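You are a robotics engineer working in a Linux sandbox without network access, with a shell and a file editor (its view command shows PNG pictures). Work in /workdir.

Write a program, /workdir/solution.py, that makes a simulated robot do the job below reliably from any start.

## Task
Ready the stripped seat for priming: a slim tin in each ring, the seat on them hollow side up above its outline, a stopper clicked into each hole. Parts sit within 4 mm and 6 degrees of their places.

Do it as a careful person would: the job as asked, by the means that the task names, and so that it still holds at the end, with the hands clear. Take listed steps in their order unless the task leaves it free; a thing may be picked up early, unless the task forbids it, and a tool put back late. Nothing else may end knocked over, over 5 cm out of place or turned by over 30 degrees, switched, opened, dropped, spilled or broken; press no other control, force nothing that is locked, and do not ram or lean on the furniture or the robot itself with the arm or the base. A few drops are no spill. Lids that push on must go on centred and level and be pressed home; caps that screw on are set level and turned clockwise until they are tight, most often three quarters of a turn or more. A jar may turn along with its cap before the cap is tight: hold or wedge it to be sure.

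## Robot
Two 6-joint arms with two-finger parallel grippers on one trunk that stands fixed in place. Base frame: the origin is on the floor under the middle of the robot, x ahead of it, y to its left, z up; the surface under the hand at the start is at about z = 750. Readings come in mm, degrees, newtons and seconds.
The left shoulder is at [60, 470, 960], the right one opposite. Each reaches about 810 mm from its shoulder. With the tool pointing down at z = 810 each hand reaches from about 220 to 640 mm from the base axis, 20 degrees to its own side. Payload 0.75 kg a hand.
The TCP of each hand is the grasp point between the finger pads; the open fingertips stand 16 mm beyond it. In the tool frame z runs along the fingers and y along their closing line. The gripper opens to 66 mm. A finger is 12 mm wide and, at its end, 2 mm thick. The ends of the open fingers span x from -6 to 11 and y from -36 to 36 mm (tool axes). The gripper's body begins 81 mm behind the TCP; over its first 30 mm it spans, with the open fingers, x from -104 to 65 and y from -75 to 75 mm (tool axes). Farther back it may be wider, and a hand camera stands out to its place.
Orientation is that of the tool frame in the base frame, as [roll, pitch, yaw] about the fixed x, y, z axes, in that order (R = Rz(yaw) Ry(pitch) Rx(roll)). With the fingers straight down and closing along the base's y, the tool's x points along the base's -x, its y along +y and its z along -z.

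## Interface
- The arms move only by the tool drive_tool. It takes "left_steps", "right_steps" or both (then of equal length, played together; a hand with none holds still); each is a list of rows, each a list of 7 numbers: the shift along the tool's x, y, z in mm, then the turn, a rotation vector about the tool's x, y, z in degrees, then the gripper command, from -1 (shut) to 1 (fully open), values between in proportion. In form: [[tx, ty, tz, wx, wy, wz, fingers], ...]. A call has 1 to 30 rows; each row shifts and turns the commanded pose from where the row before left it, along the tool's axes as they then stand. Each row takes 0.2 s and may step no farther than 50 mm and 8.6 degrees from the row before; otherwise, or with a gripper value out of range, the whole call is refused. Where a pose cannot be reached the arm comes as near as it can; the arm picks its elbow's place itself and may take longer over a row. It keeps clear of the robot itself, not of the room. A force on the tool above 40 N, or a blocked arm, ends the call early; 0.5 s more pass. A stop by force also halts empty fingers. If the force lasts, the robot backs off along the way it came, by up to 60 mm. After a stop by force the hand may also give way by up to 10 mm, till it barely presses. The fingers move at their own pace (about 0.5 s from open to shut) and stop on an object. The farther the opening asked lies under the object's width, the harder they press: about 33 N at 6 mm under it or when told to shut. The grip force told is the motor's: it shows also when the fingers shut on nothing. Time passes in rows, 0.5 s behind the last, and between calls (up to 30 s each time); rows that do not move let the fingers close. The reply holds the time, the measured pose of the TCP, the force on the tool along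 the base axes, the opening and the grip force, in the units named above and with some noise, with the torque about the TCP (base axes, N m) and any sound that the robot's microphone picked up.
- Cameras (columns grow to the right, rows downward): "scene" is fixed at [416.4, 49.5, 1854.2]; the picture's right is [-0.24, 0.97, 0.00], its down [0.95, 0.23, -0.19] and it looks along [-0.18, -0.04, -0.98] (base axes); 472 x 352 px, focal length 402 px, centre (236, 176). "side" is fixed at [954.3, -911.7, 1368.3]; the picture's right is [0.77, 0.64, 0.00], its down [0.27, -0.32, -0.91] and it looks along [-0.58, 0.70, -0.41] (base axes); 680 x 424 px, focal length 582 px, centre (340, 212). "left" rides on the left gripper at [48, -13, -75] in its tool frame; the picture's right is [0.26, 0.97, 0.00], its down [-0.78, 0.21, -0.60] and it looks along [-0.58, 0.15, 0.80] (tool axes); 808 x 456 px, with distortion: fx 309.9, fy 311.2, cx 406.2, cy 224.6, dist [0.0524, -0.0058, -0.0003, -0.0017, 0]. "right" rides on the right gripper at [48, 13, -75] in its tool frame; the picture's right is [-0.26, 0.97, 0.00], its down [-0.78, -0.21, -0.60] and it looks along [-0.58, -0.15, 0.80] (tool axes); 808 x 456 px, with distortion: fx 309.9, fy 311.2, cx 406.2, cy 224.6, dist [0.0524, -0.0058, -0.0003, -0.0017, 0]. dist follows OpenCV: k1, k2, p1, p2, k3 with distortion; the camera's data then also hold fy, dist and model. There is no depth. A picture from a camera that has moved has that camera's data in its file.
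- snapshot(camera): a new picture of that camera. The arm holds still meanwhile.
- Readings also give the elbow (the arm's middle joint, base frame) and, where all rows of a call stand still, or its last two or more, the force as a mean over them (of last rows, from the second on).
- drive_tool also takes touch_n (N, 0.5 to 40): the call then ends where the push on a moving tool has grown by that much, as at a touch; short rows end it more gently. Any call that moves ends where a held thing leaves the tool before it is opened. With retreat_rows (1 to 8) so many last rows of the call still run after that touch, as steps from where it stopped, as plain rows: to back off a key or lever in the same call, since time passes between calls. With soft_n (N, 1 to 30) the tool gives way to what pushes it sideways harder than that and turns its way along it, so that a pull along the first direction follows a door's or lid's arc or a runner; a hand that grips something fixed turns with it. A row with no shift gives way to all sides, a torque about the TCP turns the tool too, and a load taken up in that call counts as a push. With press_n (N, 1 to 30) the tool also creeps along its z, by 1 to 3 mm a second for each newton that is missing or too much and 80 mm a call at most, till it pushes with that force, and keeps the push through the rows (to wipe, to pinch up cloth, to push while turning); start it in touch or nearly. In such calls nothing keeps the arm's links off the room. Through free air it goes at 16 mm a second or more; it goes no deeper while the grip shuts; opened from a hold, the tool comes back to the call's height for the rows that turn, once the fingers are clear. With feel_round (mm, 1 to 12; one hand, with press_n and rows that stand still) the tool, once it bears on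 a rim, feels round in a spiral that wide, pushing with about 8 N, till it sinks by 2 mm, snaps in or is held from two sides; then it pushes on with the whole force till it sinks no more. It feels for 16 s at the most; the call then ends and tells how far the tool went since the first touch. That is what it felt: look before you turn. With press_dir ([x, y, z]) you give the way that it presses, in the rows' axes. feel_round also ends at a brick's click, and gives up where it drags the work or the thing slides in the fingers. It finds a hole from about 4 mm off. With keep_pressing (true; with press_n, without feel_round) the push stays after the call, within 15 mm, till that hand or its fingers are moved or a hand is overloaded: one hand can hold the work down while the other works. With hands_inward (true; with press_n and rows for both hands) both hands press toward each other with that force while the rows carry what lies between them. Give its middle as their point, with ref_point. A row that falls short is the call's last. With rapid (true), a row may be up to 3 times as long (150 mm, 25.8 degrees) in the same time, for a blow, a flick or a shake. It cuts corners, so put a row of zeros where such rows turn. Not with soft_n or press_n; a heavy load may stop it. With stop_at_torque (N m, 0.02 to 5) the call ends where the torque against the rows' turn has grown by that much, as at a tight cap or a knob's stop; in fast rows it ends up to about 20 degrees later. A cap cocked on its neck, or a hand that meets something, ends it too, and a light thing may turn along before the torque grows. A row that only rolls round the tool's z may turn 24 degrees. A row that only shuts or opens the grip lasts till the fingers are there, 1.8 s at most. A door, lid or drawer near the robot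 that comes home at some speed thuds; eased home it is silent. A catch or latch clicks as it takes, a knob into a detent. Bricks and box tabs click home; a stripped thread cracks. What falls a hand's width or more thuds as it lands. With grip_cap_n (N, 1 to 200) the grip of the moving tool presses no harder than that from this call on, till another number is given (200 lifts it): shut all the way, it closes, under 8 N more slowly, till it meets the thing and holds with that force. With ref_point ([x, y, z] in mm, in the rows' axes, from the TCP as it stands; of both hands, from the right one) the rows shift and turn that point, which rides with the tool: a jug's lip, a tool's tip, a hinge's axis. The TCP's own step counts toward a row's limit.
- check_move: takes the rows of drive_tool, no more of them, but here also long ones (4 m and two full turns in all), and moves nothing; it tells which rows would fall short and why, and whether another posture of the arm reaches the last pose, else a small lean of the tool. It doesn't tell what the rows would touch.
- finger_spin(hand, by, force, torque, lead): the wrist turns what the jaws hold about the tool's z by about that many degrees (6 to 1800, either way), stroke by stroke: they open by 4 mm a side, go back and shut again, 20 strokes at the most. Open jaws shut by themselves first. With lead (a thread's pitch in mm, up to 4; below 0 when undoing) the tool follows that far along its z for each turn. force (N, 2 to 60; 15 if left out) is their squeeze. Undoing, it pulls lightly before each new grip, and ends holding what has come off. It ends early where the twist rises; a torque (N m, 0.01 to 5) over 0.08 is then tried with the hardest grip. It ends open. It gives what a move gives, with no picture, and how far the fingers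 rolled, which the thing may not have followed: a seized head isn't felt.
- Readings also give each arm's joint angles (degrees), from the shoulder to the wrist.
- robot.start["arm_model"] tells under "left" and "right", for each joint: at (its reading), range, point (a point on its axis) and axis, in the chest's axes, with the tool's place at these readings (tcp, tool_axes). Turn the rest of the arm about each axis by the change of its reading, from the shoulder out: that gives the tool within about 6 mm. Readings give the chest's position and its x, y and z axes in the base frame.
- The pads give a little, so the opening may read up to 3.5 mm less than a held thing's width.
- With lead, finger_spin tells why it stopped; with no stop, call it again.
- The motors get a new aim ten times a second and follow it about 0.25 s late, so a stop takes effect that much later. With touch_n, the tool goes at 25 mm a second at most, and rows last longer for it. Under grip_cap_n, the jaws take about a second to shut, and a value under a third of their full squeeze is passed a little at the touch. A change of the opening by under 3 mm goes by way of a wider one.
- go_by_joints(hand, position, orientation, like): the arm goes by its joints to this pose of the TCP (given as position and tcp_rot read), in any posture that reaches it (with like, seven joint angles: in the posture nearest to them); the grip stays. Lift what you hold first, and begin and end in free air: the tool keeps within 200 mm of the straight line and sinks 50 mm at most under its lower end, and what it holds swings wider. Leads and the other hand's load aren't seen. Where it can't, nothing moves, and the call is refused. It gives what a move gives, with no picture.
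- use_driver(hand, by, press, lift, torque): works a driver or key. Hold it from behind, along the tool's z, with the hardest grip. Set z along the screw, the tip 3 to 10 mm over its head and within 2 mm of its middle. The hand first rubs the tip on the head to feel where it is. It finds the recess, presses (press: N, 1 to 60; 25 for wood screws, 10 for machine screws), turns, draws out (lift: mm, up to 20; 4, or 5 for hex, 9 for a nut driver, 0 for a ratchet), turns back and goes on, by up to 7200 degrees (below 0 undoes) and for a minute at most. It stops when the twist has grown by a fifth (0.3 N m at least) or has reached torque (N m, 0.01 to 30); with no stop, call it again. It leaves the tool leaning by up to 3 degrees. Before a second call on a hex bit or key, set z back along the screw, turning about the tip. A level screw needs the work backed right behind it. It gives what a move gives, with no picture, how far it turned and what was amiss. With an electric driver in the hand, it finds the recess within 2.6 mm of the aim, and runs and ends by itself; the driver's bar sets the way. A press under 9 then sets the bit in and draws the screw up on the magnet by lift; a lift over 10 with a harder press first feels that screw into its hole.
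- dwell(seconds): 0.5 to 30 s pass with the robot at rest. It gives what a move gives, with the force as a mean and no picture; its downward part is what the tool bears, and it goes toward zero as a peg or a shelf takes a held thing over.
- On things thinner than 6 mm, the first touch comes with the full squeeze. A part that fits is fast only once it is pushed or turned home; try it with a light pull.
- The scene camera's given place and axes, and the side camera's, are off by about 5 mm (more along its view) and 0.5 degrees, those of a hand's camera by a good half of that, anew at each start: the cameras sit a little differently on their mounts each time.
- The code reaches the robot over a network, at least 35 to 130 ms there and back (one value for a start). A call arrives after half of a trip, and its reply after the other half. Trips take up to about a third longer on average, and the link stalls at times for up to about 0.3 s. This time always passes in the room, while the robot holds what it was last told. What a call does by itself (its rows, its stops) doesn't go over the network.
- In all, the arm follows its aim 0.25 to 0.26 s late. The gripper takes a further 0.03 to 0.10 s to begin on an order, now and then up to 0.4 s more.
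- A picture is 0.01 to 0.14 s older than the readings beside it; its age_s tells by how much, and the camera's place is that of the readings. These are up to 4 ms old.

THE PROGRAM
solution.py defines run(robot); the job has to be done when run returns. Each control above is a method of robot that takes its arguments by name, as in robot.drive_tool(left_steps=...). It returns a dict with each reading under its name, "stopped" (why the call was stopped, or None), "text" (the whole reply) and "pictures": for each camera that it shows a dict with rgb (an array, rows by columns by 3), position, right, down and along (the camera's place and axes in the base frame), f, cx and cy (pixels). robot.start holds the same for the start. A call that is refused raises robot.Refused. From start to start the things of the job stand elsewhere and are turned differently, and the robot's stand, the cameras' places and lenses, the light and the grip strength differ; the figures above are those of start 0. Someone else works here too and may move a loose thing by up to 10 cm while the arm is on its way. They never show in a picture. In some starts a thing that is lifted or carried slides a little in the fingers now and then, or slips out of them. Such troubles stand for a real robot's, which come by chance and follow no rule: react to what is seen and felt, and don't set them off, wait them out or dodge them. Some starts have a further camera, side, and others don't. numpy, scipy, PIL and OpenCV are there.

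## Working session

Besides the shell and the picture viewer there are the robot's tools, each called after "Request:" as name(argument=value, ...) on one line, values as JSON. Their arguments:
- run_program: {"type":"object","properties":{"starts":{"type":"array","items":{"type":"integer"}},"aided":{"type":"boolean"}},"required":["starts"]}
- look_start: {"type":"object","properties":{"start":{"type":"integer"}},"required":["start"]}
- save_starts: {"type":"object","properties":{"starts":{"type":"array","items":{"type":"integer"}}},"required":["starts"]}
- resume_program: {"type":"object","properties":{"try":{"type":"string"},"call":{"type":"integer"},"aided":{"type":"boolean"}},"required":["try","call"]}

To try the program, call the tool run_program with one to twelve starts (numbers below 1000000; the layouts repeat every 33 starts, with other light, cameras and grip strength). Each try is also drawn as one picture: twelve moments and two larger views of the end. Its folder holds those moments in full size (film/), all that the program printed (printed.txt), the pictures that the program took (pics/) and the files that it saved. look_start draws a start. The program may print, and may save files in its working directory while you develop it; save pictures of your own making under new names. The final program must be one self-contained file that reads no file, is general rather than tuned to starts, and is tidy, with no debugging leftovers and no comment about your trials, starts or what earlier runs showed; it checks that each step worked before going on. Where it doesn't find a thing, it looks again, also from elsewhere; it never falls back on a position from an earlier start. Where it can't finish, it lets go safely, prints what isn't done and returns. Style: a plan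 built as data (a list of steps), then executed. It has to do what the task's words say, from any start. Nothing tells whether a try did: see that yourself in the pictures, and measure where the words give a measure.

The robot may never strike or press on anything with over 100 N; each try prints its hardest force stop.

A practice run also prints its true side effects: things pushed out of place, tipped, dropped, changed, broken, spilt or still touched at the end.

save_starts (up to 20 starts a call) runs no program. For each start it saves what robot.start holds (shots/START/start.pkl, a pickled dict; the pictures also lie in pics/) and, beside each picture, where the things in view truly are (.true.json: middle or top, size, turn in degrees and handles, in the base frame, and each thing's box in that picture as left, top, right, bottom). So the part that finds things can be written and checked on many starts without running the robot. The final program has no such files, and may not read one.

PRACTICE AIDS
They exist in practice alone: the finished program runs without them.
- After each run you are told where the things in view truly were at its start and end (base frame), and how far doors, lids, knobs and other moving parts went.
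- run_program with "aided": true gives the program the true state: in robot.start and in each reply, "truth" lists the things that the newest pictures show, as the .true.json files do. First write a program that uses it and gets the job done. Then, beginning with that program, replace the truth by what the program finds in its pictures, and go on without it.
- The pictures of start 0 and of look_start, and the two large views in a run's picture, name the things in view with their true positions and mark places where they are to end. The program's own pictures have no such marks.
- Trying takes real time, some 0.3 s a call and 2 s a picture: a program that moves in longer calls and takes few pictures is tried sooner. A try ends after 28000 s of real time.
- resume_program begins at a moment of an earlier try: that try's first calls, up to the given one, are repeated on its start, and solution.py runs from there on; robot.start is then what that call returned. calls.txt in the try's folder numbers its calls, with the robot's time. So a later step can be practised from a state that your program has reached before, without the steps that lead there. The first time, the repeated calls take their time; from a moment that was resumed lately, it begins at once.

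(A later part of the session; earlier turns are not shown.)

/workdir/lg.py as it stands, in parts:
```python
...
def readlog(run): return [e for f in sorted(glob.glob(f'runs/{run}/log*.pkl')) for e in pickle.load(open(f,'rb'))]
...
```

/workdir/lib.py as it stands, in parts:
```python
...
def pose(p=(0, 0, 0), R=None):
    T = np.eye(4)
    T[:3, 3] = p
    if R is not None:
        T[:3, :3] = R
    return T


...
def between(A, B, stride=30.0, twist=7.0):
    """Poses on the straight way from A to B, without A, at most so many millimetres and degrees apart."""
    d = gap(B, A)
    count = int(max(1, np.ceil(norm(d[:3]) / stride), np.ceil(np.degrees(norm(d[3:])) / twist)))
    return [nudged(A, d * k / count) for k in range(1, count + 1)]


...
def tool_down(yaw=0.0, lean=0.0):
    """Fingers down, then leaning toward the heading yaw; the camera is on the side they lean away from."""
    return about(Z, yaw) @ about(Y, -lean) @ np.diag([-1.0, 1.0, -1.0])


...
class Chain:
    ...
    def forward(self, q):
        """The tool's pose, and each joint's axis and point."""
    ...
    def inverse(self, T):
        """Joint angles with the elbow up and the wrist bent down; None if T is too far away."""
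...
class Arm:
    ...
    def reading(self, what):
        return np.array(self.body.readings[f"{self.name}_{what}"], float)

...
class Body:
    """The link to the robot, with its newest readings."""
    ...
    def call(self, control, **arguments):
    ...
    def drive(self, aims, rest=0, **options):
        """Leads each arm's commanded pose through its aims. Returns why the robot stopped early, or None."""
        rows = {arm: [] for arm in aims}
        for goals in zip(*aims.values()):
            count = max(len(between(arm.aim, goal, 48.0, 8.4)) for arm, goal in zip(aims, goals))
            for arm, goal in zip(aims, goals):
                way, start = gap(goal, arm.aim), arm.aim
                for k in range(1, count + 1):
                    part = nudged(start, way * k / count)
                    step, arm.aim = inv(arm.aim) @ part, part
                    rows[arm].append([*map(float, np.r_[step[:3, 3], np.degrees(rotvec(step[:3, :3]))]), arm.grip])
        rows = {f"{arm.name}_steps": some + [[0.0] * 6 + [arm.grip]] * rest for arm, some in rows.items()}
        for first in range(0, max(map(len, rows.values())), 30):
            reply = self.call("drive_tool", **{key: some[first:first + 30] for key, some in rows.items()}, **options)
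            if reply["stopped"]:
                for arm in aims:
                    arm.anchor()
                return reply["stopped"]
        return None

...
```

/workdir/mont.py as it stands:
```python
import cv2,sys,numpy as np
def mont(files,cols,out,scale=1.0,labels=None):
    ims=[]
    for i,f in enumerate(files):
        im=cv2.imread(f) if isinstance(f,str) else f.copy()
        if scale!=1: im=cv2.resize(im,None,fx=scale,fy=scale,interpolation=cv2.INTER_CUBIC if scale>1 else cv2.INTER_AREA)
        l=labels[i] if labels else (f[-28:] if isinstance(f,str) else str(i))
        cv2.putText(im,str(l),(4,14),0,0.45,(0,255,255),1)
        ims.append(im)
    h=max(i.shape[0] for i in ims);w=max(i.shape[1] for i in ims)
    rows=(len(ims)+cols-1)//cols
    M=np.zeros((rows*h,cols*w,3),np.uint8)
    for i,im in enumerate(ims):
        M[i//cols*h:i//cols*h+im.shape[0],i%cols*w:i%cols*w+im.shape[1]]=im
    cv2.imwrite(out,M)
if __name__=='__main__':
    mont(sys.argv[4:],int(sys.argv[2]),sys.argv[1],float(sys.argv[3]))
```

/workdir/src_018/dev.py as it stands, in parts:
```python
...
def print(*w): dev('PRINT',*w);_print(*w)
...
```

```bash
cd /workdir && cat src/c_models.py src/f_sight.py
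```

```text
# ---------------------------------------------------------------- the things' shapes

def saddle(grow, z, count):
    """Points, tangents and outward normals of the seat's contour, grown by so many millimetres."""
    (rear_y, rear_r), (nose_y, nose_r) = SADDLE
    rear_r, nose_r = rear_r + grow, nose_r + grow
    slant = np.arcsin((rear_r - nose_r) / (rear_y - nose_y))
    ends = np.cumsum([rear_r * (np.pi / 2 + slant), (rear_y - nose_y) * np.cos(slant), nose_r * (np.pi / 2 - slant)])
    s = (np.arange(count) + 0.5) / count * 2 * ends[2] - ends[2]
    a = np.interp(abs(s), [0, *ends], [0, np.pi / 2 + slant, np.pi / 2 + slant, np.pi]) * np.sign(s)
    out = np.column_stack([np.sin(a), np.cos(a), 0 * a])
    radius = np.interp(abs(s), ends[:2], [rear_r, nose_r])
    points = out * radius[:, None] + np.outer(np.interp(abs(s), ends[:2], [rear_y, nose_y]), Y) + z * Z
    return points, np.cross(Z, out), out


def saddle_distance(points):
    """Distance beyond the seat's contour, seen from above."""
    (rear_y, rear_r), (nose_y, nose_r) = SADDLE
    sin = (rear_r - nose_r) / (rear_y - nose_y)
    x, y = abs(points[:, 0]), points[:, 1]
    at = np.clip(y + x * sin / np.sqrt(1 - sin ** 2), nose_y, rear_y)
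    return np.hypot(x, y - at) - nose_r - sin * (at - nose_y)


def drum(radius, z0, z1, count=16):
    return np.vstack([circle([0, 0, z], radius, count, "any").points for z in (z0, z1)])


def box(low, high):
    return np.array([[x, y, z] for x in (low[0], high[0]) for y in (low[1], high[1]) for z in (low[2], high[2])], float)


SADDLE = ((59.8, 94.2), (-113.6, 40.4))     # the two circles that the seat's contour wraps: y, radius
OUTLINE = np.array([0.0, -85.0, 0.0])
RINGS = np.array([[0.0, -163.0, 0.0], [0.0, -27.0, 0.0]])
RING_RADIUS, RING_HEIGHT = 31.5, 8.0
RACK = np.array([[-58.3, y, 10.0] for y in (-391.3, -343.3, -295.3)])
BOARD_HALF, BENCH = np.array([109.0, 418.0]), -9.0
BENCH_IN_BASE = 750.0
RACK_HALF = np.array([13.0, 72.0])
TIN_RADIUS, TIN_HEIGHT = 27.3, 92.0
TIN_BANDS = (10.0, 24.5, 31.3, 84.4)     # heights of the label's lower edge, its pale stripe, and its upper edge
STOPPER_RADIUS, STOPPER_HEIGHT, STEM = 7.0, 26.0, 4.5
STOPPER_PROFILE = [(2.2, 0), (3.4, 1.5), (3.4, 4.2), (7.4, 4.25), (7.4, 6.15), (5.8, 7.0), (5.8, 21.0), (6.72, 23.5),
                   (6.72, 24.8), (5.9, 26.0)]
SEAT_HEIGHT, SEAT_WALL, SEAT_FLOOR = 16.0, 4.0, 3.9
SEAT_WEIGHT_AT = np.array([0.0, 12.0, 0.0])
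HOLES = np.array([[0.0, -121.6, 7.55], [-57.7, 61.6, 7.55], [57.7, 61.6, 7.55]])


def board_edges():
    points, tangents, out = saddle(0.0, 0.0, 200)
    edges = Edges(points + OUTLINE, tangents, out, "line", 2.0)
    for ring in RINGS:
        edges += circle(ring + RING_HEIGHT * Z, RING_RADIUS, 48, "steel", 4.0)
    for hole in RACK:
        edges += circle(hole, 4.2, 8, "brighter")
    for side in (-1, 1):
        edges += segment([side * BOARD_HALF[0], -240, 0], [side * BOARD_HALF[0], 40, 0], 30, side * X, "warmer")
    return edges


BOARD = board_edges()


def seat_edges(eye):
    """The edges of the seat, hollow side up, that show from the point eye."""
    def over_rim(points):
        sight = eye - points
        return saddle_distance(points + sight * ((SEAT_HEIGHT - points[:, 2]) / sight[:, 2])[:, None]) < -2.5

    def contour(grow, z, way, kind):
        points, tangents, out = saddle(grow, z, 120)
        return Edges(points, tangents, way * out, kind)

    edges, floor = contour(0, SEAT_HEIGHT, 1, "any"), contour(-4.3, SEAT_FLOOR, -1, "brighter")
    slope = ((eye - edges.points) * edges.across).sum(1) / (eye[2] - SEAT_HEIGHT)
    near = np.linalg.norm(eye - edges.points, axis=1) < 210
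    edges += floor[over_rim(floor.points)] + contour(-0.2, 6.5, 1, "any")[slope > 0.3]
    edges += contour(-1.6, SEAT_HEIGHT, 1, "brighter")[near] + contour(-1.6, 5.8, -1, "brighter")[near & (slope < -0.35)]
    for hole in HOLES:
        base = circle([*hole[:2], SEAT_FLOOR], 8.85, 20, "brighter")
        sight = unit(eye - base.points)
        boss = base[(sight * base.across).sum(1) * 3.9 + sight[:, 2] * 3.1 > 0.5]
        boss += circle(hole, 5.7, 16, "brighter", outward=-1) + circle(hole, 3.8, 12, "brighter")
        edges += boss[over_rim(boss.points)]
    return edges


def turned_edges(profile, creases, eye, count, kind):
    """The silhouette and the creases of a turned shape, whose profile lists radii and heights from its foot up."""
    r, z = np.array(profile, float).T
    normals = unit(np.vstack([[0, -1], np.column_stack([np.diff(z), -np.diff(r)]), [0, 1]]))
    far, bearing, parts = np.hypot(*eye[:2]), np.arctan2(eye[1], eye[0]), []
    for k in range(len(r)):
        rim, (out, up) = circle(z[k] * Z, r[k], max(int(count * r[k] / r.max()), 8), kind), normals[k] + normals[k + 1]
        parts.append(Edges(rim.points, rim.tangents, -out * rim.across - up * Z, kind))
        out, up = normals[k + 1]
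        cos = (out * r[k] - up * (eye[2] - z[k])) / max(out * far, 1e-6)
        for a in (bearing + np.array([1, -1]) * np.arccos(cos)) if abs(cos) < 1 and k + 1 < len(r) else ():
            way = np.array([np.cos(a), np.sin(a), 0])
            ends = [r[j] * way + z[j] * Z for j in (k, k + 1)]
            parts.append(segment(*ends, 2 + int(norm(ends[1] - ends[0]) * count / (6 * r.max())), -way, kind)[1:-1])
    edges = sum(parts[1:], parts[0])
    p, sight = edges.points[:, None], unit(eye - edges.points)[:, None]
    nearest = -(p * sight)[..., :2].sum(2) / np.maximum((sight[..., :2] ** 2).sum(2), 1e-9)
    steps = np.hstack([nearest, (z - p[..., 2]) / np.where(abs(sight[..., 2]) < 1e-6, 1e-6, sight[..., 2])])
    q = p + sight * steps[..., None]
    inside = np.interp(q[..., 2], np.r_[z[0] - 0.01, z, z[-1] + 0.01], np.r_[0, r, 0]) - np.hypot(q[..., 0], q[..., 1])
    depth, before = inside.max(1) / r.max(), (inside * (steps > 0)).max(1) / r.max()
    crease = np.isin(edges.points[:, 2], z[creases]) & (before < 0.02) & (depth > 0.12)
    edges.kind = np.where(crease, "any", edges.kind)
    return edges[crease | (depth < 0.02)]


def stopper_edges(eye):
    return turned_edges(STOPPER_PROFILE, [3, 4, 5, 7, 9], eye, 32, "orange")


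def tin_edges(eye):
    edges = turned_edges([(TIN_RADIUS, 0), (TIN_RADIUS, TIN_HEIGHT)], [0, 1], eye, 48, "any")
    on_label = (edges.points[:, 2] > TIN_BANDS[0]) & (edges.points[:, 2] < TIN_BANDS[-1])
    edges.kind = np.where(on_label, "greener", "any")
    for z, way in zip(TIN_BANDS, (1, -1, 1, -1)):
        band = circle(z * Z, TIN_RADIUS, 40, "greener")
        facing = (unit(eye - band.points) * band.across).sum(1) > 0.2
        edges += Edges(band.points, band.tangents, way * Z, "greener")[facing]
    return edges


def finger_edges(opening):
    """The straight edges in the open fingers' silhouettes, in the tool's frame."""
    lines = [([9.15, 3.95, 11.55], [16.95, 19.65, -25.95], 14, [1, 1, 1]),
             ([6.0, -0.08, 15.22], [0.0, -0.08, 15.27], 6, [0, -1, 0.3]),
             ([-1.97, 0.05, 13.16], [-20.09, 5.05, -37.25], 20, [-0.3, -1, 0])]
    parts = [segment((a + opening / 2 * Y) * flip, (b + opening / 2 * Y) * flip, count, across * flip, "brighter")
             for flip in np.array([[1, 1, 1], [1, -1, 1]]) for a, b, count, across in lines]
    return sum(parts[1:], parts[0])


def finger_bodies(opening):
    """Convex pieces of the fingers, in the tool's frame."""
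    blade = [[8.2, 0, 15.5], [8.2, 2, 15.5], [-1, 0, 15.5], [-1, 2, 15.5], [22, 30, -50], [22, 0, -50],
             [-29, 0, -62], [-29, 30, -62], [20, 0, -68], [20, 30, -68]]
    knuckle = [[17 + 11 * np.cos(a), y, -49 + 11 * np.sin(a)] for a in np.linspace(-1.5, 2, 8) for y in (0, 25)]
    return [(np.array(part) + opening / 2 * Y) * [1, side, 1] for part in (blade, knuckle) for side in (1, -1)]



def behind_a_finger(points, eye, opening):
    """Which points between the fingers they hide from the eye; all in the tool's frame."""
    face = opening / 2 - 0.4
    part = np.clip((face - points[:, 1] * np.sign(eye[1])) / np.maximum((eye - points)[:, 1] * np.sign(eye[1]), 1e-6), 0, 1)
    x, y, z = (points + (eye - points) * part[:, None] * (abs(points[:, 1:2]) < face)).T
    return (abs(y) > face - 0.01) & (z < 16) & (x < 8.8 + 0.21 * (15.5 - z))


# ---------------------------------------------------------------- finding things in pictures

EDGES = {"tin": tin_edges, "stopper": stopper_edges, "seat": seat_edges}
WORK_AREA = np.array([[-160.0, -700.0], [190.0, 560.0]])


def flat_matches(picture, edges, z, low, high, yaws, count=4, cell=3.0):
    """The poses, between the corners low and high at the height z, where a flat model best meets edges."""
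    pad = int(np.linalg.norm(edges.points[:, :2], axis=1).max() / cell) + 2
    grid, uv, shown = picture.level_grid(np.subtract(low, pad * cell), np.add(high, pad * cell), z, cell)
    slopes = np.array([np.gradient(gain * cv2.GaussianBlur(picture.channel(name, uv), (0, 0), 0.7))
                       for name, gain in GAINS])
    merits = []
    for a in np.arange(12) * np.pi / 12:
        merit = np.minimum(np.linalg.norm(slopes[:, 0] * np.cos(a) + slopes[:, 1] * np.sin(a), axis=0) / 0.05, 1)
        merits.append((cv2.GaussianBlur(merit, (0, 0), 1) - cv2.GaussianBlur(merit, (0, 0), 6)) * shown)
    rows, columns = np.array(shown.shape) - 2 * pad
    found = []
    for R in (about(Z, yaw) for yaw in yaws):
        across, cells = edges.across @ R.T, np.rint(edges.points @ R.T / cell).astype(int) + pad
        ways = np.rint(np.arctan2(across[:, 1], across[:, 0]) * 12 / np.pi).astype(int) % 12
        score = sum(merits[way][i:i + rows, j:j + columns] for way, (i, j, _) in zip(ways, cells))
        for _ in range(2):
            i, j = np.unravel_index(score.argmax(), score.shape)
            found.append((score[i, j], pose(grid[i + pad, j + pad], R)))
            score[max(i - 15, 0):i + 15, max(j - 15, 0):j + 15] = -np.inf
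    return [T for _, T in sorted(found, key=lambda match: -match[0])[:count]]


def find_board(picture):
    """The board's pose in the base frame, from a fixed camera; None if it doesn't show."""
    best = 0, None
    for T in flat_matches(picture, BOARD, BENCH_IN_BASE - BENCH, (250, -250), (750, 400), range(-15, 16, 3), 6):
        fit = Fit([(picture, lambda eye: BOARD, lambda x: inv(picture.T) @ nudged(T, x), None)], spread([4, 4, 6], [0.4, 0.4, 1.5]))
        if fit.found[0] > max(best[0], 100) and fit.share[0] > 0.35:
            best = fit.found[0], nudged(T, fit.x)
    return best[1]


def fit_thing(picture, thing, prior, covers=()):
    """The thing moved to where the picture shows it; its share tells how many of its edges were met."""
    centre = thing.height / 2 * Z
    start = thing.T @ pose(centre)
    fit = Fit([(picture, EDGES[thing.kind], lambda x: inv(picture.T) @ nudged(start, x) @ pose(-centre),
                picture.hidden | picture.silhouette(covers, 2))], prior)
    fitted = thing.at(nudged(start, fit.x) @ pose(-centre))
    fitted.share = fit.found[0] / (fit.found[0] / max(fit.share[0], 1e-6) + 6)
    return fitted


def fit_held(picture, mount, held, opening, down):
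    """The held tin or stopper, in the tool's frame, moved to where the hand's camera shows it.

    It may have slid the way down or turned between the pads, but is taken to have stayed unless the picture says otherwise.
    """
    centre, doubt, best = pose(held.height / 2 * Z), 1.6 + held.height / 30, (-1, held)
    for slide, tilt in itertools.product((0, 0.13, 0.26, 0.39), (0, -14, 14, -28, 28)):
        start = nudged(held.T @ centre, np.r_[slide * held.height * down * [1, 0, 1], np.radians(tilt) * Y])

        def model(eye):
            edges = EDGES[held.kind](eye)
            return edges[~behind_a_finger(apply(start @ inv(centre), edges.points), mount[:3, 3], opening)]

        fit = Fit([(picture, model, lambda x: inv(mount) @ nudged(start, x) @ inv(centre), 0 * picture.hidden)],
                  spread([doubt, 0.4, doubt], [1, 5, 1]))
        thing = held.at(nudged(start, fit.x) @ inv(centre))
        thing.share = fit.share[0] * (fit.found[0] > 20)
        change = norm(thing.middle - held.middle) / held.height + angle(thing.T[:3, 2], held.T[:3, 2]) / 100
        best = max(best, (fit.found[0] * fit.share[0] * np.exp(-0.7 * change), thing), key=lambda option: option[0])
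        if best[1].share > 0.68:
            break
    return best[1]


def find_seat(picture, z, low, high, covers=()):
    """The seat, hollow side up with its underside at the height z; None if it doesn't show."""
    rim = Edges(*saddle(-2, 0, 120), "any")
    seats = [fit_thing(picture, Thing("seat", shifted(T, -12 * Z)), spread([4, 4, 2], [1, 1, 3]), covers)
             for T in flat_matches(picture, rim, z + 12, low, high, range(0, 360, 4))]
    seat = max(seats, key=lambda seat: seat.share)
    return seat if seat.share > 0.4 else None


def colour_spots(picture, kind, z, low, high):
    """Places at the height z where the colour of a tin's label or of a stopper stands out."""
    channel, cell, width, least = {"tin": ("green", 4.0, 130, 0.035), "stopper": ("orange", 1.5, 26, 0.12)}[kind]
    grid, uv, shown = picture.level_grid(low, high, z, cell)
    if not shown.any():
        return []
    colour = picture.channel(channel, uv)
    colour[~shown] = np.median(colour[shown])
    colour = cv2.GaussianBlur(colour, (0, 0), 2.0)
    disc = cv2.getStructuringElement(cv2.MORPH_ELLIPSE, (int(width / cell) | 1,) * 2)
    excess = colour - np.maximum(cv2.morphologyEx(colour, cv2.MORPH_OPEN, disc), np.median(colour[shown]))
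    spots = []
    while excess.max() > least and len(spots) < 8:
        peak = np.unravel_index(excess.argmax(), excess.shape)
        near = np.linalg.norm(grid - grid[peak], axis=2) < 0.45 * width + 8
        spots.append(np.average(grid[near], axis=0, weights=np.maximum(excess[near] - excess[peak] / 2, 0)))
        excess[near] = 0
    return spots


def identify(picture, kind, spot, room, covers):
    """The tin or stopper that shows in the direction of spot, standing or lying, as it fits best."""
    radius, height = Thing.SIZES[kind]
    sight = unit(spot - picture.T[:3, 3])
    depth = 1.0 + norm(spot - picture.T[:3, 3]) / 150

    def resting(rise):
        """The thing's middle if that is so high above the ground."""
        for level in room.levels():
            middle = spot + sight * (level + rise - spot[2]) / sight[2] + (kind == "tin") * 12 * unit(sight * [1, 1, 0])
            if room.ground(middle) >= level - 1:
                break
        return middle

    wide = radius / 3 + 1
    standing = Thing(kind, pose(resting(height / 2) - height / 2 * Z))
    tilt = 5.0 if kind == "tin" else 1.5
    best = fit_thing(picture, standing, spread([wide, wide, depth], [tilt, tilt, 0.1]), covers)
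    best.share += 0.05
    for heading in range(0, 360, 45) if best.share < 0.85 else ():
        lying = Thing(kind, along(resting(radius), about(Z, heading) @ X) @ pose(-height / 2 * Z))
        best = max(best, fit_thing(picture, lying, spread([wide, wide, depth], [3, 3, 14]), covers), key=lambda t: t.share)
    return best


def find_things(picture, kind, room, low=WORK_AREA[0], high=WORK_AREA[1], level=0.0):
    """The tins or stoppers that a picture shows between the corners low and high, the clearest first."""
    found = []
    for spot in colour_spots(picture, kind, level + Thing.SIZES[kind][1] / 2.5, low, high):
        thing = identify(picture, kind, spot, room, [])
        found.append(thing)
    kept = []
    for thing in sorted(found, key=lambda thing: -thing.share):
        if thing.share > 0.4 and all(norm(thing.middle - other.middle) > 1.6 * thing.radius for other in kept):
            kept.append(thing)
    return kept


def agreed(seen):
    """One thing for each place where several pictures show one, those with the most support first."""
    groups = []
    for thing in sorted(seen, key=lambda thing: -thing.share):
        group = next((g for g in groups if norm(thing.middle - g[0].middle) < 12 + 1.2 * thing.radius), None)
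        if group:
            group.append(thing)
        else:
            groups.append([thing])
    support = [sum(thing.share ** 2 for thing in group) for group in groups]
    return [groups[k][0] for k in np.argsort(support)[::-1] if support[k] > 0.45]
```

```bash
cd /workdir && cat ed.py build.sh nt.sh dump.py pu.py ev.py; ls runs | tr '\n' ' '; df -h . | tail -1
```

```text
import re
def sub(f,a,b,n=1):
    s=open('src/'+f).read(); assert s.count(a)>=1,(f,a[:60]); assert n!=1 or s.count(a)==1,(f,'multi',a[:60]); open('src/'+f,'w').write(s.replace(a,b))
def fn(f,name,new):
    """replace a def (method or function) by name"""
    s=open('src/'+f).read(); m=re.search(r'^( *)def '+name+r'\(.*?(?=^\n*(?:(?!\1 )[ ]*\S)|\Z)',s,re.S|re.M)
    L=s.split('\n');i=[k for k,l in enumerate(L) if re.match(r' *def '+name+r'\(',l)];assert len(i)==1,(name,i);i=i[0]
    ind=len(L[i])-len(L[i].lstrip());j=i+1
    while j<len(L) and (not L[j].strip() or len(L[j])-len(L[j].lstrip())>ind):j+=1
    while not L[j-1].strip():j-=1
    if new: L[i:j]=new.strip('\n').split('\n')
    else:
        while j<len(L) and not L[j].strip():j+=1
        L[i:j]=[]
    open('src/'+f,'w').write('\n'.join(L))
#!/bin/bash
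# build.sh [extra.py] : library + logging (+ extra) -> solution.py ; lib.py is the importable library
cd /workdir; cat src/[a-z]_*.py > lib.py; cat lib.py src/dev.py $1 > solution.py
#!/bin/bash
# nt.sh RUN n0 n1 : compact notes
awk -v a=${2:-0} -v b=${3:-99999} '{n=$1;gsub(/[][]/,"",n); if(n+0>=a&&n+0<=b)print}' runs/$1/notes.txt | sed 's/(array(/(/; s/), array(/ /; s/  */ /g; s/\[ /[/g; s/look_at_seat/LS/; s/check_hold/CH/; s/ seat / /; s/tilt 0 //g; s/stopper/st/g' | cut -c1-170
"""dump.py RUN n0 n1 : tool places (board frame), forces and truth"""
from lg import *
import sys
run,n0,n1=sys.argv[1],int(sys.argv[2]),int(sys.argv[3]);L=readlog(run);body=Body(FR(run,L))
tr=L[0][2].get('truth');b=np.array([t for t in tr if t['name']=='spraying board'][0]['centre']) if tr else 0
np.set_printoptions(precision=1);last=None
for e in L[1:]:
    r=e[2]
    if e[0]=='refused':print('refused',r);continue
    body.readings.update(r)
    if 'arms' in r and r['n']<=n0:
        for a,st in zip(body.arms,r['arms']):
            for k,v in st.items():setattr(a,k,v)
    if n0<=r['n']<=n1:
        if e[0]=='snap':
            print(r['n'],'snap',e[1],'/'.join(r['tag'].split('/')[-2:]),'; '.join(f"{t.kind[:2]} {t.middle.round().astype(int)} t{t.t['tilt']}"+(f" y{t.t['yaw']+90}" if t.kind=='seat' else '') for t in true_things(r,b)));continue
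        print(r['n'],'/'.join(r['tag'].split('/')[-3:]),*[f"{a.name[0].upper()}{'*' if a.name+'_steps' in e[1] else ''} {a.tool[:3,3]} F{a.reading('wrist_force').round().astype(int)} w{a.opening}" for a in body.arms if len(sys.argv)<5 or a.name[0] in sys.argv[4]],r.get('stopped') or '',r.get('heard') or '')
import glob,re,sys
for f in sorted(glob.glob(f'runs/{sys.argv[1]}*/notes.txt')):
    out=[];cur=''
    for l in open(f):
        if '== a stopper is clicked' in l:out.append(cur);cur=''
        if re.match(r'\[\d+\] push',l):cur+='p'
        if '  force' in l:cur+='f'
        if 'HEARD snap' in l:cur+=''
        if 'HEARD pop' in l:cur+='!'
    print(f[5:-10],' '.join(x for x in out+[cur] if x),'|',sum('PRINT Not' in l for l in open(f)))
"""ev.py PREFIX: final true errors from aided logs"""
from lg import *
import sys,os
np.set_printoptions(precision=1)
for d in sorted(glob.glob(f'runs/{sys.argv[1]}*')):
    run=d[5:];L=readlog(run);T={}
    if not L or not L[0][2].get('truth'):continue
    b0=[t for t in L[0][2]['truth'] if t['name']=='spraying board'][0];moves=[];b=b0
    for e in L:
        tr=e[2].get('truth') if e[0]=='snap' else None
        for t in tr or []:
            if t['name']=='spraying board':
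                if norm(np.subtract(t['centre'],b['centre']))>1.1 :moves.append((e[2]['n'],*(np.subtract(t['centre'],b0['centre'])[:2]).astype(int).tolist(),t['yaw']+90));b=t
                bl=t
            if t['name']=='stripped seat':seat=t
    print(run,'board moves',moves,'seat',np.subtract(seat['centre'],bl['centre'])-OUTLINE-[0,0,100],seat['yaw']+90)
004_start0 005_start0 006_start21 006_start27 006_start3 007_start11 007_start22 008_start11 008_start22 009_start0 009_start3 010_start0 011_start3 012_start10 013_start3 014_start3 015_start3 016_start3 017_start0 017_start27 017_start3 018_start11 018_start15 018_start2 018_start21 018_start22 018_start24 018_start25 018_start27 018_start29 018_start3 018_start7 018_start8 /dev/vda        252G  2.9G   79G   4% /
```

```bash
cd /workdir && python pu.py 018 2>&1 | cut -c1-220; grep -l pop runs/018*/notes.txt; for r in 2 22 25; do grep -n -B6 -A3 "pop" runs/018_start$r/notes.txt | cut -c1-200 | head -24; echo; done
```

```text
018_start11 p pfffpf p | 0
018_start15 pf pfpf pfffpfffpfffpfffpfffpfffpfffpfffpfffpfff | 1
018_start2 p! pfffpfffpf pfp | 1
018_start21 pfffp pfffpfffpfffpfffpfff p | 1
018_start22 pfffpfffpfffpfffpfffp pf! p | 1
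018_start24  | 8
018_start25 pf pfpff! p | 0
018_start27 pf pfpff pfp | 0
018_start29 pf pf p | 0
018_start3 p pf p | 0
018_start7 p pfpfp p | 0
018_start8 pf pfffpfffpfffpfffpfffpfff pfp | 1
runs/018_start2/notes.txt
runs/018_start22/notes.txt
runs/018_start25/notes.txt
55-[234] look_at_seat right seat [  0.5 -84.2 100. ] tilt 0 yaw -0.9 | err [ 0.5  0.8 -0. ] tilt 0 yaw -1.0 (array([ 0, 75]), array([ 0., 56.]))
56-[234] check_hold right [ 6.1 -0.1 11.3] axis [-65.9  -0.1 -75.2] w 11.90 0.84 stopper [ 62.4 -22.9 148.7] tilt 1  | err [0.4 1.1 0.7] tilt 1
57-[236] look_at_seat right seat [  0.5 -84.4 100. ] tilt 0 yaw -1.1 | err [ 0.5  0.6 -0. ] tilt 0 yaw -1.0 (array([ 0, 57]), array([ 0., 44.]))
58-[236] check_hold right [ 6.1 -0.  11.3] axis [-66.   -0.1 -75.1] w 11.90 0.73 stopper [ 60.1 -23.2 119.5] tilt 1  | err [0.1 0.8 0.5] tilt 0
59-[242] click_a_stopper/push_in/slide STOP None HEARD snap
60-[242] push 0 0 [ 0.5 -0.5  7.7] [-0.5 -0.1  0.2] snap
61:[243] click_a_stopper/release/relax STOP None HEARD pop
62-[248] look_at_seat right seat [  0.7 -84.5  99.9] tilt 0 yaw -0.5 | err [ 0.7  1.5 -0.1] tilt 0 yaw -1.0 (array([ 2, 64]), array([100.,  41.]))
63-[248] == a stopper is clicked into the near rear hole clock 425.30
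64-[252] inspect right stopper [ -14.5 -351.4   14.5] tilt 0  | err [-0.5  0.6  1.5] tilt 0

145-[564] check_hold right [4.2 0.1 8.3] axis [-70.5  -0.1 -70.9] w 12.30 0.75 stopper [-50.7 -24.2 148.6] tilt 1  | err [-1.7 -1.2  0.6] tilt 1
146-[566] look_at_seat right seat [  2.1 -85.7 100. ] tilt 0 yaw -0.1 | err [-1.9 -0.7 -0. ] tilt 0 yaw 0.0 (array([ 0, 88]), array([ 0., 48.]))
147-[566] check_hold right [4.3 0.1 8.1] axis [-70.7   0.1 -70.8] w 12.30 0.70 stopper [-52.3 -26.5 123.7] tilt 1  | err [-2.3 -1.5  0.7] tilt 1
148-[575] push 0 0 [-0.2  0.3  6.1] [0.6 1.  1.4] 
149-[576] click_a_stopper/push_in STOP None HEARD snap
150-[576]   force 5 [0.4 1.4 0.5] snap
151:[577] click_a_stopper/release/relax STOP None HEARD pop
152-[582] look_at_seat right seat [  0.4 -87.5 100. ] tilt 0 yaw -0.6 | err [-3.6 -2.5  0. ] tilt 0 yaw -1.0 (array([ 1, 94]), array([17., 51.]))
153-[582] == a stopper is clicked into the nose hole clock 869.00
154-[586] inspect right stopper [ -80.1 -453.9    3.4] tilt 0  | err [-5.1  0.1 -0.6] tilt 0

75-[288] look_at_seat right seat [ -0.1 -84.8 100. ] tilt 0 yaw -0.5 | err [-0.1  1.2 -0. ] tilt 0 yaw 0.0 (array([ 0, 56]), array([ 0., 57.]))
76-[288] check_hold right [ 6.6  0.  11.1] axis [-75.9   0.6 -65.1] w 12.00 0.67 stopper [-56.6 -24.9 114.8] tilt 1  | err [0.4 0.1 0.8] tilt 2
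77-[297] push 0 0 [ 1.  -1.5  7.3] [2.3 0.6 6.2] 
78-[298]   force 5 [-1.5  1.1  1.2] 
79-[299] click_a_stopper/push_in STOP None HEARD snap
80-[299]   force 10 [-0.4  1.1  0. ] snap
81:[302] click_a_stopper/release STOP None HEARD pop
82-[305] look_at_seat right seat [ -2. -85. 100.] tilt 0 yaw -1.4 | err [-0. -0. -0.] tilt 0 yaw -2.0 (array([ 0, 82]), array([ 0., 64.]))
83-[305] == a stopper is clicked into the nose hole clock 469.70
84-[309] inspect right stopper [-102.2 -225.    13.6] tilt 0  | err [0.8 0.  0.6] tilt 0
```

```bash
cd /workdir && python dump.py 018_start2 236 248 2>&1 | cut -c1-220; echo; python dump.py 018_start22 570 582 | cut -c1-220; echo;  python dump.py 018_start25 294 305 | cut -c1-220
```

```text
236 snap right aim_at_hole/look_at_seat se [  0 -85 100] t0 y-1.0; ti [  0 -26  46] t0; ti [   1 -163   46] t0; st [-120 -265    4] t0; st [ -14 -352   13] t0; st [ 60 -24 119] t0
237 click_a_stopper/push_in/settle L [-19.  -26.1 112.6] F[ 0 -1 12] w0.1 R* [ 60.2 -26.7 125.3] F[-8 -5  1] w11.9  
238 click_a_stopper/push_in/settle L [-19.  -26.1 112.6] F[ 1 -1 12] w0.1 R* [ 59.8 -26.8 123.9] F[11  8 -1] w11.9  
239 click_a_stopper/push_in/settle L [-19.1 -26.2 112.6] F[ 1 -1 11] w0.1 R* [ 59.6 -27.1 123.1] F[ 9  9 -1] w11.9  
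240 click_a_stopper/push_in/settle L [-19.1 -26.2 112.6] F[ 0 -1 12] w0.1 R* [ 59.4 -26.8 125. ] F[ 3  3 -2] w11.9  
241 click_a_stopper/push_in/settle L [-19.1 -26.2 112.6] F[ 2  0 12] w0.1 R* [ 60.4 -27.2 128.9] F[-3 -2 -3] w11.9  
242 click_a_stopper/push_in/slide L [-19.1 -26.3 112.6] F[ 0 -2 11] w0.1 R* [ 59.5 -26.8 121.4] F[-4 -1  3] w11.9  snap
243 click_a_stopper/release/relax L [-19.1 -26.3 112.6] F[ 1  0 12] w0.1 R* [ 60.1 -26.1 122.4] F[-8 -6 -1] w11.9  pop
244 release/open_to/open_to L [-19.2 -26.3 112.6] F[ 0  0 11] w0.1 R* [ 60.2 -26.  122.7] F[-2  0  0] w27.8  
245 click_a_stopper/release L [-19.2 -26.4 112.6] F[ 1  2 12] w0.1 R* [ 69.5 -56.4 154.6] F[12  8 -1] w27.8  
246 click_a_stopper/stop_holding/relax L* [-19.1 -26.5 112.6] F[-1  0 -1] w0.1 R [ 69.5 -57.3 154.7] F[12  8 -1] w27.8  
247 click_a_stopper/stop_holding L* [-39.1 -13.3 164.5] F[ 5 -7 -2] w0.1 R [ 69.3 -57.8 155.1] F[ 9  6 -1] w27.8  
248 snap right click_a_stopper/look_at_seat se [  0 -86 100] t0 y-1.0; ti [  0 -26  46] t0; ti [   1 -163   46] t0; st [-120 -265    4] t0; st [ -14 -352   13] t0; st [ 59 -24 109] t0

570 click_a_stopper/push_in/settle L [ 15.6 -25.7 112.5] F[ 0  0 12] w0.0 R* [-57.6 -26.8 125.7] F[-6 -9  0] w12.3  
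571 click_a_stopper/push_in/settle L [ 15.6 -25.7 112.5] F[-2  0 12] w0.0 R* [-57.2 -24.1 127.3] F[-3 -4  2] w12.3  
572 click_a_stopper/push_in/settle L [ 15.6 -25.7 112.5] F[-1  0 12] w0.0 R* [-56.7 -24.8 126.2] F[0 2 2] w12.3  
573 click_a_stopper/push_in/settle L [ 15.7 -25.7 112.5] F[ 0  1 12] w0.0 R* [-56.8 -27.8 122.9] F[2 1 2] w12.3  
574 click_a_stopper/push_in/settle L [ 15.7 -25.7 112.5] F[-1  0 12] w0.0 R* [-57.8 -24.8 123.2] F[ 3  7 -2] w12.3  
575 click_a_stopper/push_in/slide L [ 15.8 -25.6 112.5] F[ 0  0 12] w0.0 R* [-57.1 -24.2 118.6] F[-1  1  4] w12.3  
576 click_a_stopper/push_in L [ 16.  -25.4 112.4] F[ 0  0 12] w0.0 R* [-57.2 -23.8 117.7] F[-4 -5  7] w12.3  snap
577 click_a_stopper/release/relax L [ 16.  -25.4 112.5] F[ 0  0 13] w0.0 R* [-56.6 -23.1 120.4] F[-4 -9 -1] w12.3  pop
578 release/open_to/open_to L [ 16.  -25.4 112.5] F[-2  0 13] w0.0 R* [-56.4 -22.9 120.8] F[-2 -2  0] w28.5  
579 click_a_stopper/release L [ 16.  -25.4 112.5] F[-1  0 13] w0.0 R* [-81.8 -37.3 153.5] F[ 5  8 -3] w28.5  
580 click_a_stopper/stop_holding/relax L* [ 16.1 -25.5 112.7] F[-1  0  1] w0.0 R [-82.1 -37.6 153.2] F[ 5  9 -2] w28.5  
581 click_a_stopper/stop_holding L* [ 13.5  -1.3 154.3] F[ 8 -5 -2] w0.0 R [-82.5 -38.1 153.4] F[ 4  7 -1] w28.5  
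582 snap right click_a_stopper/look_at_seat se [  4 -85 100] t0 y-1.0; ti [   6 -162   46] t0; ti [  5 -25  46] t0; st [ 63 -23 108] t0; st [ -75 -454    4] t0; st [-53 -22 109] t0

294 click_a_stopper/push_in/settle L [ 14.9 -20.7 112.1] F[-4  6 21] w0.0 R* [-58.  -28.7 127.3] F[ 7 -7 -7] w12.0  
295 click_a_stopper/push_in/settle L [ 15.  -20.6 112.2] F[-5  7 21] w0.0 R* [-57.7 -28.8 127.9] F[ 2 -9 -8] w12.0  
296 click_a_stopper/push_in/settle L [ 15.5 -20.  112.1] F[-4  6 20] w0.0 R* [-57.3 -28.4 127.9] F[ -1 -11  -1] w12.0  
297 click_a_stopper/push_in/slide L [ 16.6 -18.6 112.1] F[-2  6 18] w0.0 R* [-56.2 -26.6 126.8] F[ 3 -7  4] w12.0  
298 click_a_stopper/push_in L [ 15.7 -19.5 112.4] F[-2  2 23] w0.0 R* [-59.8 -25.9 121.8] F[ 3 -4  5] w12.0  
299 click_a_stopper/push_in L [ 15.5 -19.8 112.4] F[-1  1 18] w0.0 R* [-58.8 -25.8 120.6] F[-6 -7  8] w12.0  snap
300 click_a_stopper/release/relax L [ 15.5 -19.8 112.4] F[-2  4 21] w0.0 R* [-58.9 -25.1 121.1] F[ 2 -5 -6] w12.0  
301 release/open_to/open_to L [ 16.4 -19.4 112.2] F[-2  4 19] w0.0 R* [-60.6 -23.4 120.5] F[ 4 -3 -4] w27.7  
302 click_a_stopper/release L [ 16.1 -19.7 112.2] F[-1  0 19] w0.0 R* [-75.1 -48.2 156.4] F[ 7  5 -4] w28.0  pop
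303 click_a_stopper/stop_holding/relax L* [ 17.3 -19.8 112.5] F[ 11 -10   6] w0.0 R [-75.4 -48.4 156.3] F[ 7  5 -3] w28.0  
304 click_a_stopper/stop_holding L* [ -3.    2.6 144. ] F[ 12 -11  -1] w0.0 R [-75.9 -48.9 156.5] F[ 5  4 -3] w28.0  
305 snap right click_a_stopper/look_at_seat se [ -2 -85 100] t0 y-2.0; ti [  1 -28  46] t0; ti [   1 -163   46] t0; st [-58 -22 109] t0; st [ 58 -24 108] t0; st [-103 -225   13] t0
```

```bash
cd /workdir && cat > q1.py <<'E'
from lg import *
import sys
for run,ns in (('018_start2',(241,242,243,244,245)),('018_start25',(299,300,301,302))):
    L=readlog(run)
    for e in L[1:]:
        if e[0]=='drive_tool' and e[2]['n'] in ns:
            print(run,e[2]['n'],{k:np.round(v,1).tolist() for k,v in e[1].items()});
            if e[2].get('heard'):print('   ',e[2]['text'][-300:].replace('\n',' | '))
E
python q1.py | cut -c1-600; cat lg.py
```

```text
018_start2 241 {'right_steps': [[-1.3, -1.2, -2.7, 0.1, -0.6, 0.3, -1.0]]}
018_start2 242 {'right_steps': [[23.2, 4.9, 23.3, -1.8, 1.2, 1.9, -1.0], [1.0, 0.0, 1.3, 0.0, -0.1, 0.1, -1.0], [-0.2, 1.4, 2.7, -0.1, 0.1, -0.2, -1.0], [0.9, 0.1, 1.3, 0.0, -0.1, 0.1, -1.0], [1.2, 0.1, 1.5, 0.0, 0.1, -0.0, -1.0]]}
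    inger_force: 32.7 | right_joint angles: [36.7, 52.3, 0.0, 50.4, 40.9, 66.7, -81.6] | right_elbow: [278.4, -308.5, 1096.7] | right joints allow a turn about the tool's z of: [250.0, -90.0] | chest position: [-0.2, -0.2, 960.0] | chest axes: [[1.0, 0.0, 0.0002], [0.0, 1.0, 0.0], [-0.0002, 0.0, 1.0]] | heard: snap
018_start2 243 {'right_steps': [[-10.3, -2.4, -12.7, 0.8, -0.5, -0.8, -1.0]]}
    finger_force: 33.4 | right_joint angles: [36.7, 52.5, 0.0, 49.8, 40.7, 66.9, -81.6] | right_elbow: [281.3, -305.0, 1094.0] | right joints allow a turn about the tool's z of: [250.0, -90.0] | chest position: [-0.2, -0.2, 960.0] | chest axes: [[1.0, 0.0, 0.0002], [0.0, 1.0, 0.0], [-0.0002, 0.0, 1.0]] | heard: pop
018_start2 244 {'right_steps': [[0.0, 0.0, 0.0, 0.0, 0.0, 0.0, -0.2], [0.0, 0.0, 0.0, 0.0, 0.0, 0.0, -0.2]]}
018_start2 245 {'right_steps': [[-7.1, -0.3, -18.0, 0.3, -0.4, -0.8, -0.2], [0.1, 0.1, -9.0, -0.0, -0.0, 0.0, -0.2], [1.9, -0.2, -9.0, 0.1, 0.5, -0.0, -0.2], [0.1, 0.1, -9.0, -0.0, -0.0, -0.1, -0.2], [0.5, 0.0, -8.9, 0.0, 0.1, 0.1, -0.2]]}
018_start25 299 {'right_steps': [[3.5, -6.7, 0.0, 0.4, 0.1, 0.2, -1.0]]}
    inger_force: 31.9 | right_joint angles: [32.9, 37.4, 0.0, 83.3, 61.6, 33.4, -85.2] | right_elbow: [252.4, -345.3, 1163.1] | right joints allow a turn about the tool's z of: [260.0, -90.0] | chest position: [-0.5, -0.1, 959.9] | chest axes: [[1.0, 0.0, 0.0004], [0.0, 1.0, 0.0], [-0.0004, 0.0, 1.0]] | heard: snap
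018_start25 300 {'right_steps': [[-25.7, 0.9, -13.7, 1.0, -2.5, -1.0, -1.0]]}
018_start25 301 {'right_steps': [[0.0, 0.0, 0.0, 0.0, 0.0, 0.0, -0.2], [0.0, 0.0, 0.0, 0.0, 0.0, 0.0, -0.2]]}
018_start25 302 {'right_steps': [[-6.9, 0.4, -15.8, 0.3, -0.3, -1.1, -0.2], [-0.1, -0.2, -9.0, 0.0, -0.0, 0.0, -0.2], [-0.3, -0.2, -9.0, 0.0, -0.1, 0.1, -0.2], [-0.1, -0.2, -9.0, 0.0, 0.0, -0.0, -0.2], [-0.1, -0.2, -9.0, 0.0, 0.0, 0.1, -0.2]]}
    _finger_force: 0.1 | right_joint angles: [31.4, 29.8, 0.0, 89.8, 61.6, 35.6, -86.7] | right_elbow: [231.8, -363.5, 1191.9] | right joints allow a turn about the tool's z of: [260.0, -90.0] | chest position: [-0.4, -0.1, 959.9] | chest axes: [[1.0, 0.0, 0.0003], [0.0, 1.0, 0.0], [-0.0003, 0.0, 1.0]] | heard: pop
from lib import *
import pickle,glob,json
from mont import mont
from rp import dg,dec,true_things,draw,ba
np.set_printoptions(precision=2,suppress=True,linewidth=200)
def readlog(run): return [e for f in sorted(glob.glob(f'runs/{run}/log*.pkl')) for e in pickle.load(open(f,'rb'))]
class FR:
    def __init__(s,run,L):
        s.start=dict(L[0][2]);s.start['pictures']={}
        for f in glob.glob(f'runs/{run}/pics/000_*.png'):
            c=json.load(open(f[:-4]+'.json'));c['rgb']=cv2.imread(f)[...,::-1].copy();s.start['pictures'][f.split('000_')[-1][:-4]]=c
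    def snapshot(s,camera): return {'pictures':{camera:s.c}}
def snaps(run,want=lambda r:True,cams=('left','right'),locate=False):
    """yields pictures; p.arm is restored to the state just before the snapshot (shared object!)"""
    L=readlog(run);f=FR(run,L);body=Body(f)
    tr=L[0][2].get('truth');b=np.array([t for t in tr if t['name']=='spraying board'][0]['centre']) if tr else np.zeros(3)
    for e in L:
        if e[0]!='snap' or e[1] not in cams or 'arms' not in e[2] or not want(e[2]):continue
        r=e[2];body.readings.update(r);f.c=dec(e[3])
        for a,st in zip(body.arms,r['arms']):
            for k,v in st.items():setattr(a,k,copy.deepcopy(v))
            a.held=st['held'] and Thing(*st['held'])
        if e[1] in('left','right'):
            a=body.arms[e[1]=='right'];p=a.snap();p.arm=a
        else:p=body.snap(e[1]);p.T=r['scene'];a=None
        p.things=[Thing(*t) for t in r['things']];p.true=true_things(r,b);p.tag=r['tag'];p.n=r['n'];p.run=run;p.name=e[1];p.r=r;p.body=body
        if a:
            p.held=a.held
            if locate:p.fit=a.locate(p,[t.hull() for t in p.true])
            p.tool=a.tool;p.mount=a.mount.copy()
        yield p
```

```bash
cd /workdir && cat > p9.py <<'E'

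def run(robot):
    body=Body(robot); out=[]
    def P(*w): out.append(' '.join(str(x) for x in w))
    arm=body.arms[1]
    def goj(T):
        r=body.call('go_by_joints',hand=arm.name,position=[float(v) for v in T[:3,3]],orientation=[float(v) for v in Rotation.from_matrix(T[:3,:3]).as_euler('xyz',degrees=True)],like=[float(v) for v in arm.reading('joint angles')])
        arm.aim=T; return r
    def wiggle(T):
        q0=arm.chain.inverse(T); res=[]
        for s in (1,-1,1,-1):
            body.drive({arm:[arm.chain.forward(q0+s*np.radians(3)*np.ones(6))[0]]})
            body.drive({arm:[T]}); res.append(np.degrees(arm.q-q0))
        res=np.array(res); P('  mid',res.mean(0).round(2),'half',((res[0]+res[2]-res[1]-res[3])/4).round(2),'F',arm.reading('wrist_force'))
    np.set_printoptions(precision=2)
    T0=arm.read; P('start'); wiggle(T0)
    A=pose([450,-300,1000],tool_down(10,20)); B=pose([330,-560,1050],tool_down(-25)); C=pose([560,-200,960],tool_down(20,30))
    for T,name in ((B,'B'),(A,'A'),(C,'C')):
        body.drive({arm:between(arm.aim,T,40,7)}); P('rows to',name); wiggle(T)
    for T,name in ((A,'A'),(B,'B'),(A,'A'),(A,'A'),(C,'C')):
        c=body.readings['clock'];r=goj(T); P('joints to',name,np.degrees(arm.q-arm.chain.inverse(T)).round(2),r['stopped'],round(r['clock']-c,1))
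        body.drive({arm:[]},2);P('  still',np.degrees(arm.q-arm.chain.inverse(T)).round(2)); wiggle(T)
    P(r['text'][:300])
    for T,name in ((B,'B'),(A,'A'),(C,'C')):
        body.drive({arm:between(arm.aim,T,40,7)}); P('rows to',name); wiggle(T)
    open('notes.txt','w').write('\n'.join(out)+'\n')
E
./build.sh p9.py
```

```text
(no output)
```

Request:
run_program(starts=[0], aided=true)

```text
start 0: the program ran to its end; ended at 123 s after 112 calls; force stops 0; side effects: none; picture: runs/019_start0/film.png
truly, at the start (base frame, mm): stripped seat middle [372.0, 377.0, 767.0], turned -90.0 degrees; slim tin middle [458.0, -18.0, 805.0], turned 84.0 degrees; slim tin middle [281.0, -109.0, 805.0], turned -52.0 degrees; masking stopper middle [295.0, -353.0, 763.0], turned -82.0 degrees; masking stopper middle [327.0, -367.0, 763.0], turned 31.0 degrees; masking stopper middle [395.0, -113.0, 772.0], turned 161.0 degrees; spraying board middle [372.0, 120.0, 759.0], turned -90.0 degrees; sanding block middle [545.0, 150.0, 765.0], turned -86.0 degrees; cordless drill gear slider middle [680.0, 92.0, 988.0], slid to 0.0 (shut 0.0, open 14.0); wire brush middle [522.0, -45.0, 770.0], turned -90.0 degrees; cordless drill middle [680.0, 82.0, 896.0], turned -90.0 degrees; cordless drill reversing slider middle [683.0, 101.0, 908.0], slid to 0.0 (shut 0.0, open 6.0); cordless drill trigger middle [680.0, 77.0, 904.0], slid to -0.0 (shut 0.0, open 9.0); cotton rag middle [576.0, 317.0, 756.0], its own corners [[620.0, 357.0, 753.0], [671.0, 257.0, 753.0], [518.0, 219.0, 753.0], [485.0, 383.0, 753.0]], 94% lying open; cordless drill wire brush middle [680.0, -63.0, 952.0], turned to 0.0 degrees (shut 0.0, open 360.0); flat screwdriver middle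 [575.0, -50.0, 765.0], turned 92.0 degrees
truly, at the end (base frame, mm): stripped seat middle [372.0, 377.0, 767.0], turned -90.0 degrees; slim tin middle [458.0, -18.0, 805.0], turned 84.0 degrees; slim tin middle [281.0, -109.0, 805.0], turned -52.0 degrees; masking stopper middle [295.0, -353.0, 763.0], turned -82.0 degrees; masking stopper middle [327.0, -367.0, 763.0], turned 31.0 degrees; masking stopper middle [395.0, -113.0, 772.0], turned 161.0 degrees; lid middle [710.0, -235.0, 869.0], turned -85.0 degrees; hub cap middle [575.0, -250.0, 782.0], turned -70.0 degrees; cordless drill wire brush middle [680.0, -63.0, 952.0], turned to 0.0 degrees (shut 0.0, open 360.0); tricycle wheel middle [575.0, -250.0, 765.0], turned -70.0 degrees; gloss paint tin middle [710.0, -235.0, 808.0], turned -85.0 degrees; wire brush middle [522.0, -45.0, 770.0], turned -90.0 degrees; flat screwdriver middle [575.0, -50.0, 765.0], turned 92.0 degrees; glass jar middle [700.0, -360.0, 800.0], turned -90.0 degrees; spraying board middle [372.0, 120.0, 759.0], turned -90.0 degrees; steel parts dish middle [575.0, -418.0, 771.0], turned -90.0 degrees
truly, parts that move: cordless drill gear slider slides from 0 (shut) to 14 (open) mm: 0 at the start, 0 to 0 on the way, 0 at the end; cordless drill reversing slider slides from 0 (shut) to 6 (open) mm: 0 at the start, 0 to 0 on the way, 0 at the end; cordless drill trigger slides from 0 (shut) to 9 (open) mm: -0 at the start, -0 to -0 on the way, -0 at the end; cordless drill wire brush turns from 0 (shut) to 360 (open) degrees: 0 at the start, 0 to 0 on the way, 0 at the end
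```

```bash
cd /workdir && cut -c1-200 runs/019_start0/notes.txt
```

```text
start
  mid [-0.03  0.28  0.01 -0.04  0.15  0.04] half [0.1  1.23 0.14 0.16 0.55 0.16] F [0.6 0.1 1. ]
rows to B
  mid [-0.87  0.71  0.3   1.18 -0.02 -0.9 ] half [ 0.04  0.82  0.35  0.19  0.52 -0.03] F [-0.5  0.   2.4]
rows to A
  mid [-0.5   0.28  0.12  1.1   0.11 -0.94] half [0.08 1.08 0.37 0.2  0.4  0.1 ] F [0.6 0.1 1.4]
rows to C
  mid [-0.05  0.4   0.39  0.92  0.01 -0.55] half [0.2  1.26 0.38 0.21 0.46 0.24] F [1.1 1.7 2. ]
joints to A [ 0.13  2.13 -0.22  0.24 -0.2  -0.12] None 1.3
  still [ 0.04  2.03 -0.07  0.3  -0.07 -0.14]
  mid [-0.11  1.03  0.37  0.22  0.1  -0.19] half [0.21 1.04 0.61 0.23 0.16 0.17] F [0.3 0.  1.8]
joints to B [ 0.17  1.67 -0.11 -0.16 -0.34  0.08] None 1.7
  still [ 0.03  1.64 -0.08 -0.15 -0.24  0.03]
  mid [-0.05  0.79  0.37 -0.11 -0.01  0.  ] half [0.22 0.8  0.5  0.15 0.42 0.21] F [ 0.2 -1.6  2.4]
joints to A [-0.17 -0.03  0.9   0.16  0.44 -0.17] None 1.7
  still [-0.12  0.18  0.64  0.18  0.48 -0.23]
  mid [-0.02  1.05  0.4  -0.01  0.11  0.02] half [0.22 0.94 0.62 0.19 0.27 0.24] F [0.8 0.4 1.5]
joints to A [-0.12  0.22 -0.03 -0.08 -0.06 -0.24] None 0.8
  still [-0.11  0.2   0.05 -0.09 -0.12 -0.22]
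  mid [-0.02  1.11 -0.05  0.03  0.48 -0.04] half [0.14 1.07 0.48 0.23 0.29 0.04] F [ 1.3 -0.4  2.2]
joints to C [-0.01  0.14  0.96 -0.1   0.44  0.24] None 1.3
  still [ 0.02  0.31  0.76 -0.21  0.39  0.25]
  mid [ 0.04  1.37  0.64 -0.17  0.02  0.17] half [0.12 1.19 0.37 0.22 0.46 0.05] F [ 0.8 -0.8  0.9]
clock: 82.9
left_position: [319.2, 154.8, 1032.1]
left_tcp_rot: [179.4, -0.4, 179.9]
left_wrist_force: [0.7, -0.4, 0.3]
left_wrist_torque: [0.0, 0.02, -0.02]
left_width: 66.0
left_finger_force: 0.0
left_joint angles: [50.6, 10.0, 0.0, 82.6, 0.0, 88.2, 50.5]
left_elbow: [131.0, 385.8, 1244.2]
right_p
rows to B
  mid [-0.02  0.7   0.25 -0.1   0.15  0.08] half [0.06 0.81 0.47 0.22 0.32 0.14] F [ 0.4 -0.5  2. ]
rows to A
  mid [-0.01  1.07  0.46  0.06  0.04  0.09] half [0.11 1.18 0.21 0.14 0.48 0.15] F [-0.4 -0.7  1.8]
rows to C
  mid [-0.09  1.59  0.05 -0.02  0.34 -0.04] half [0.16 1.13 0.57 0.05 0.28 0.17] F [0.4 0.1 2.2]
```

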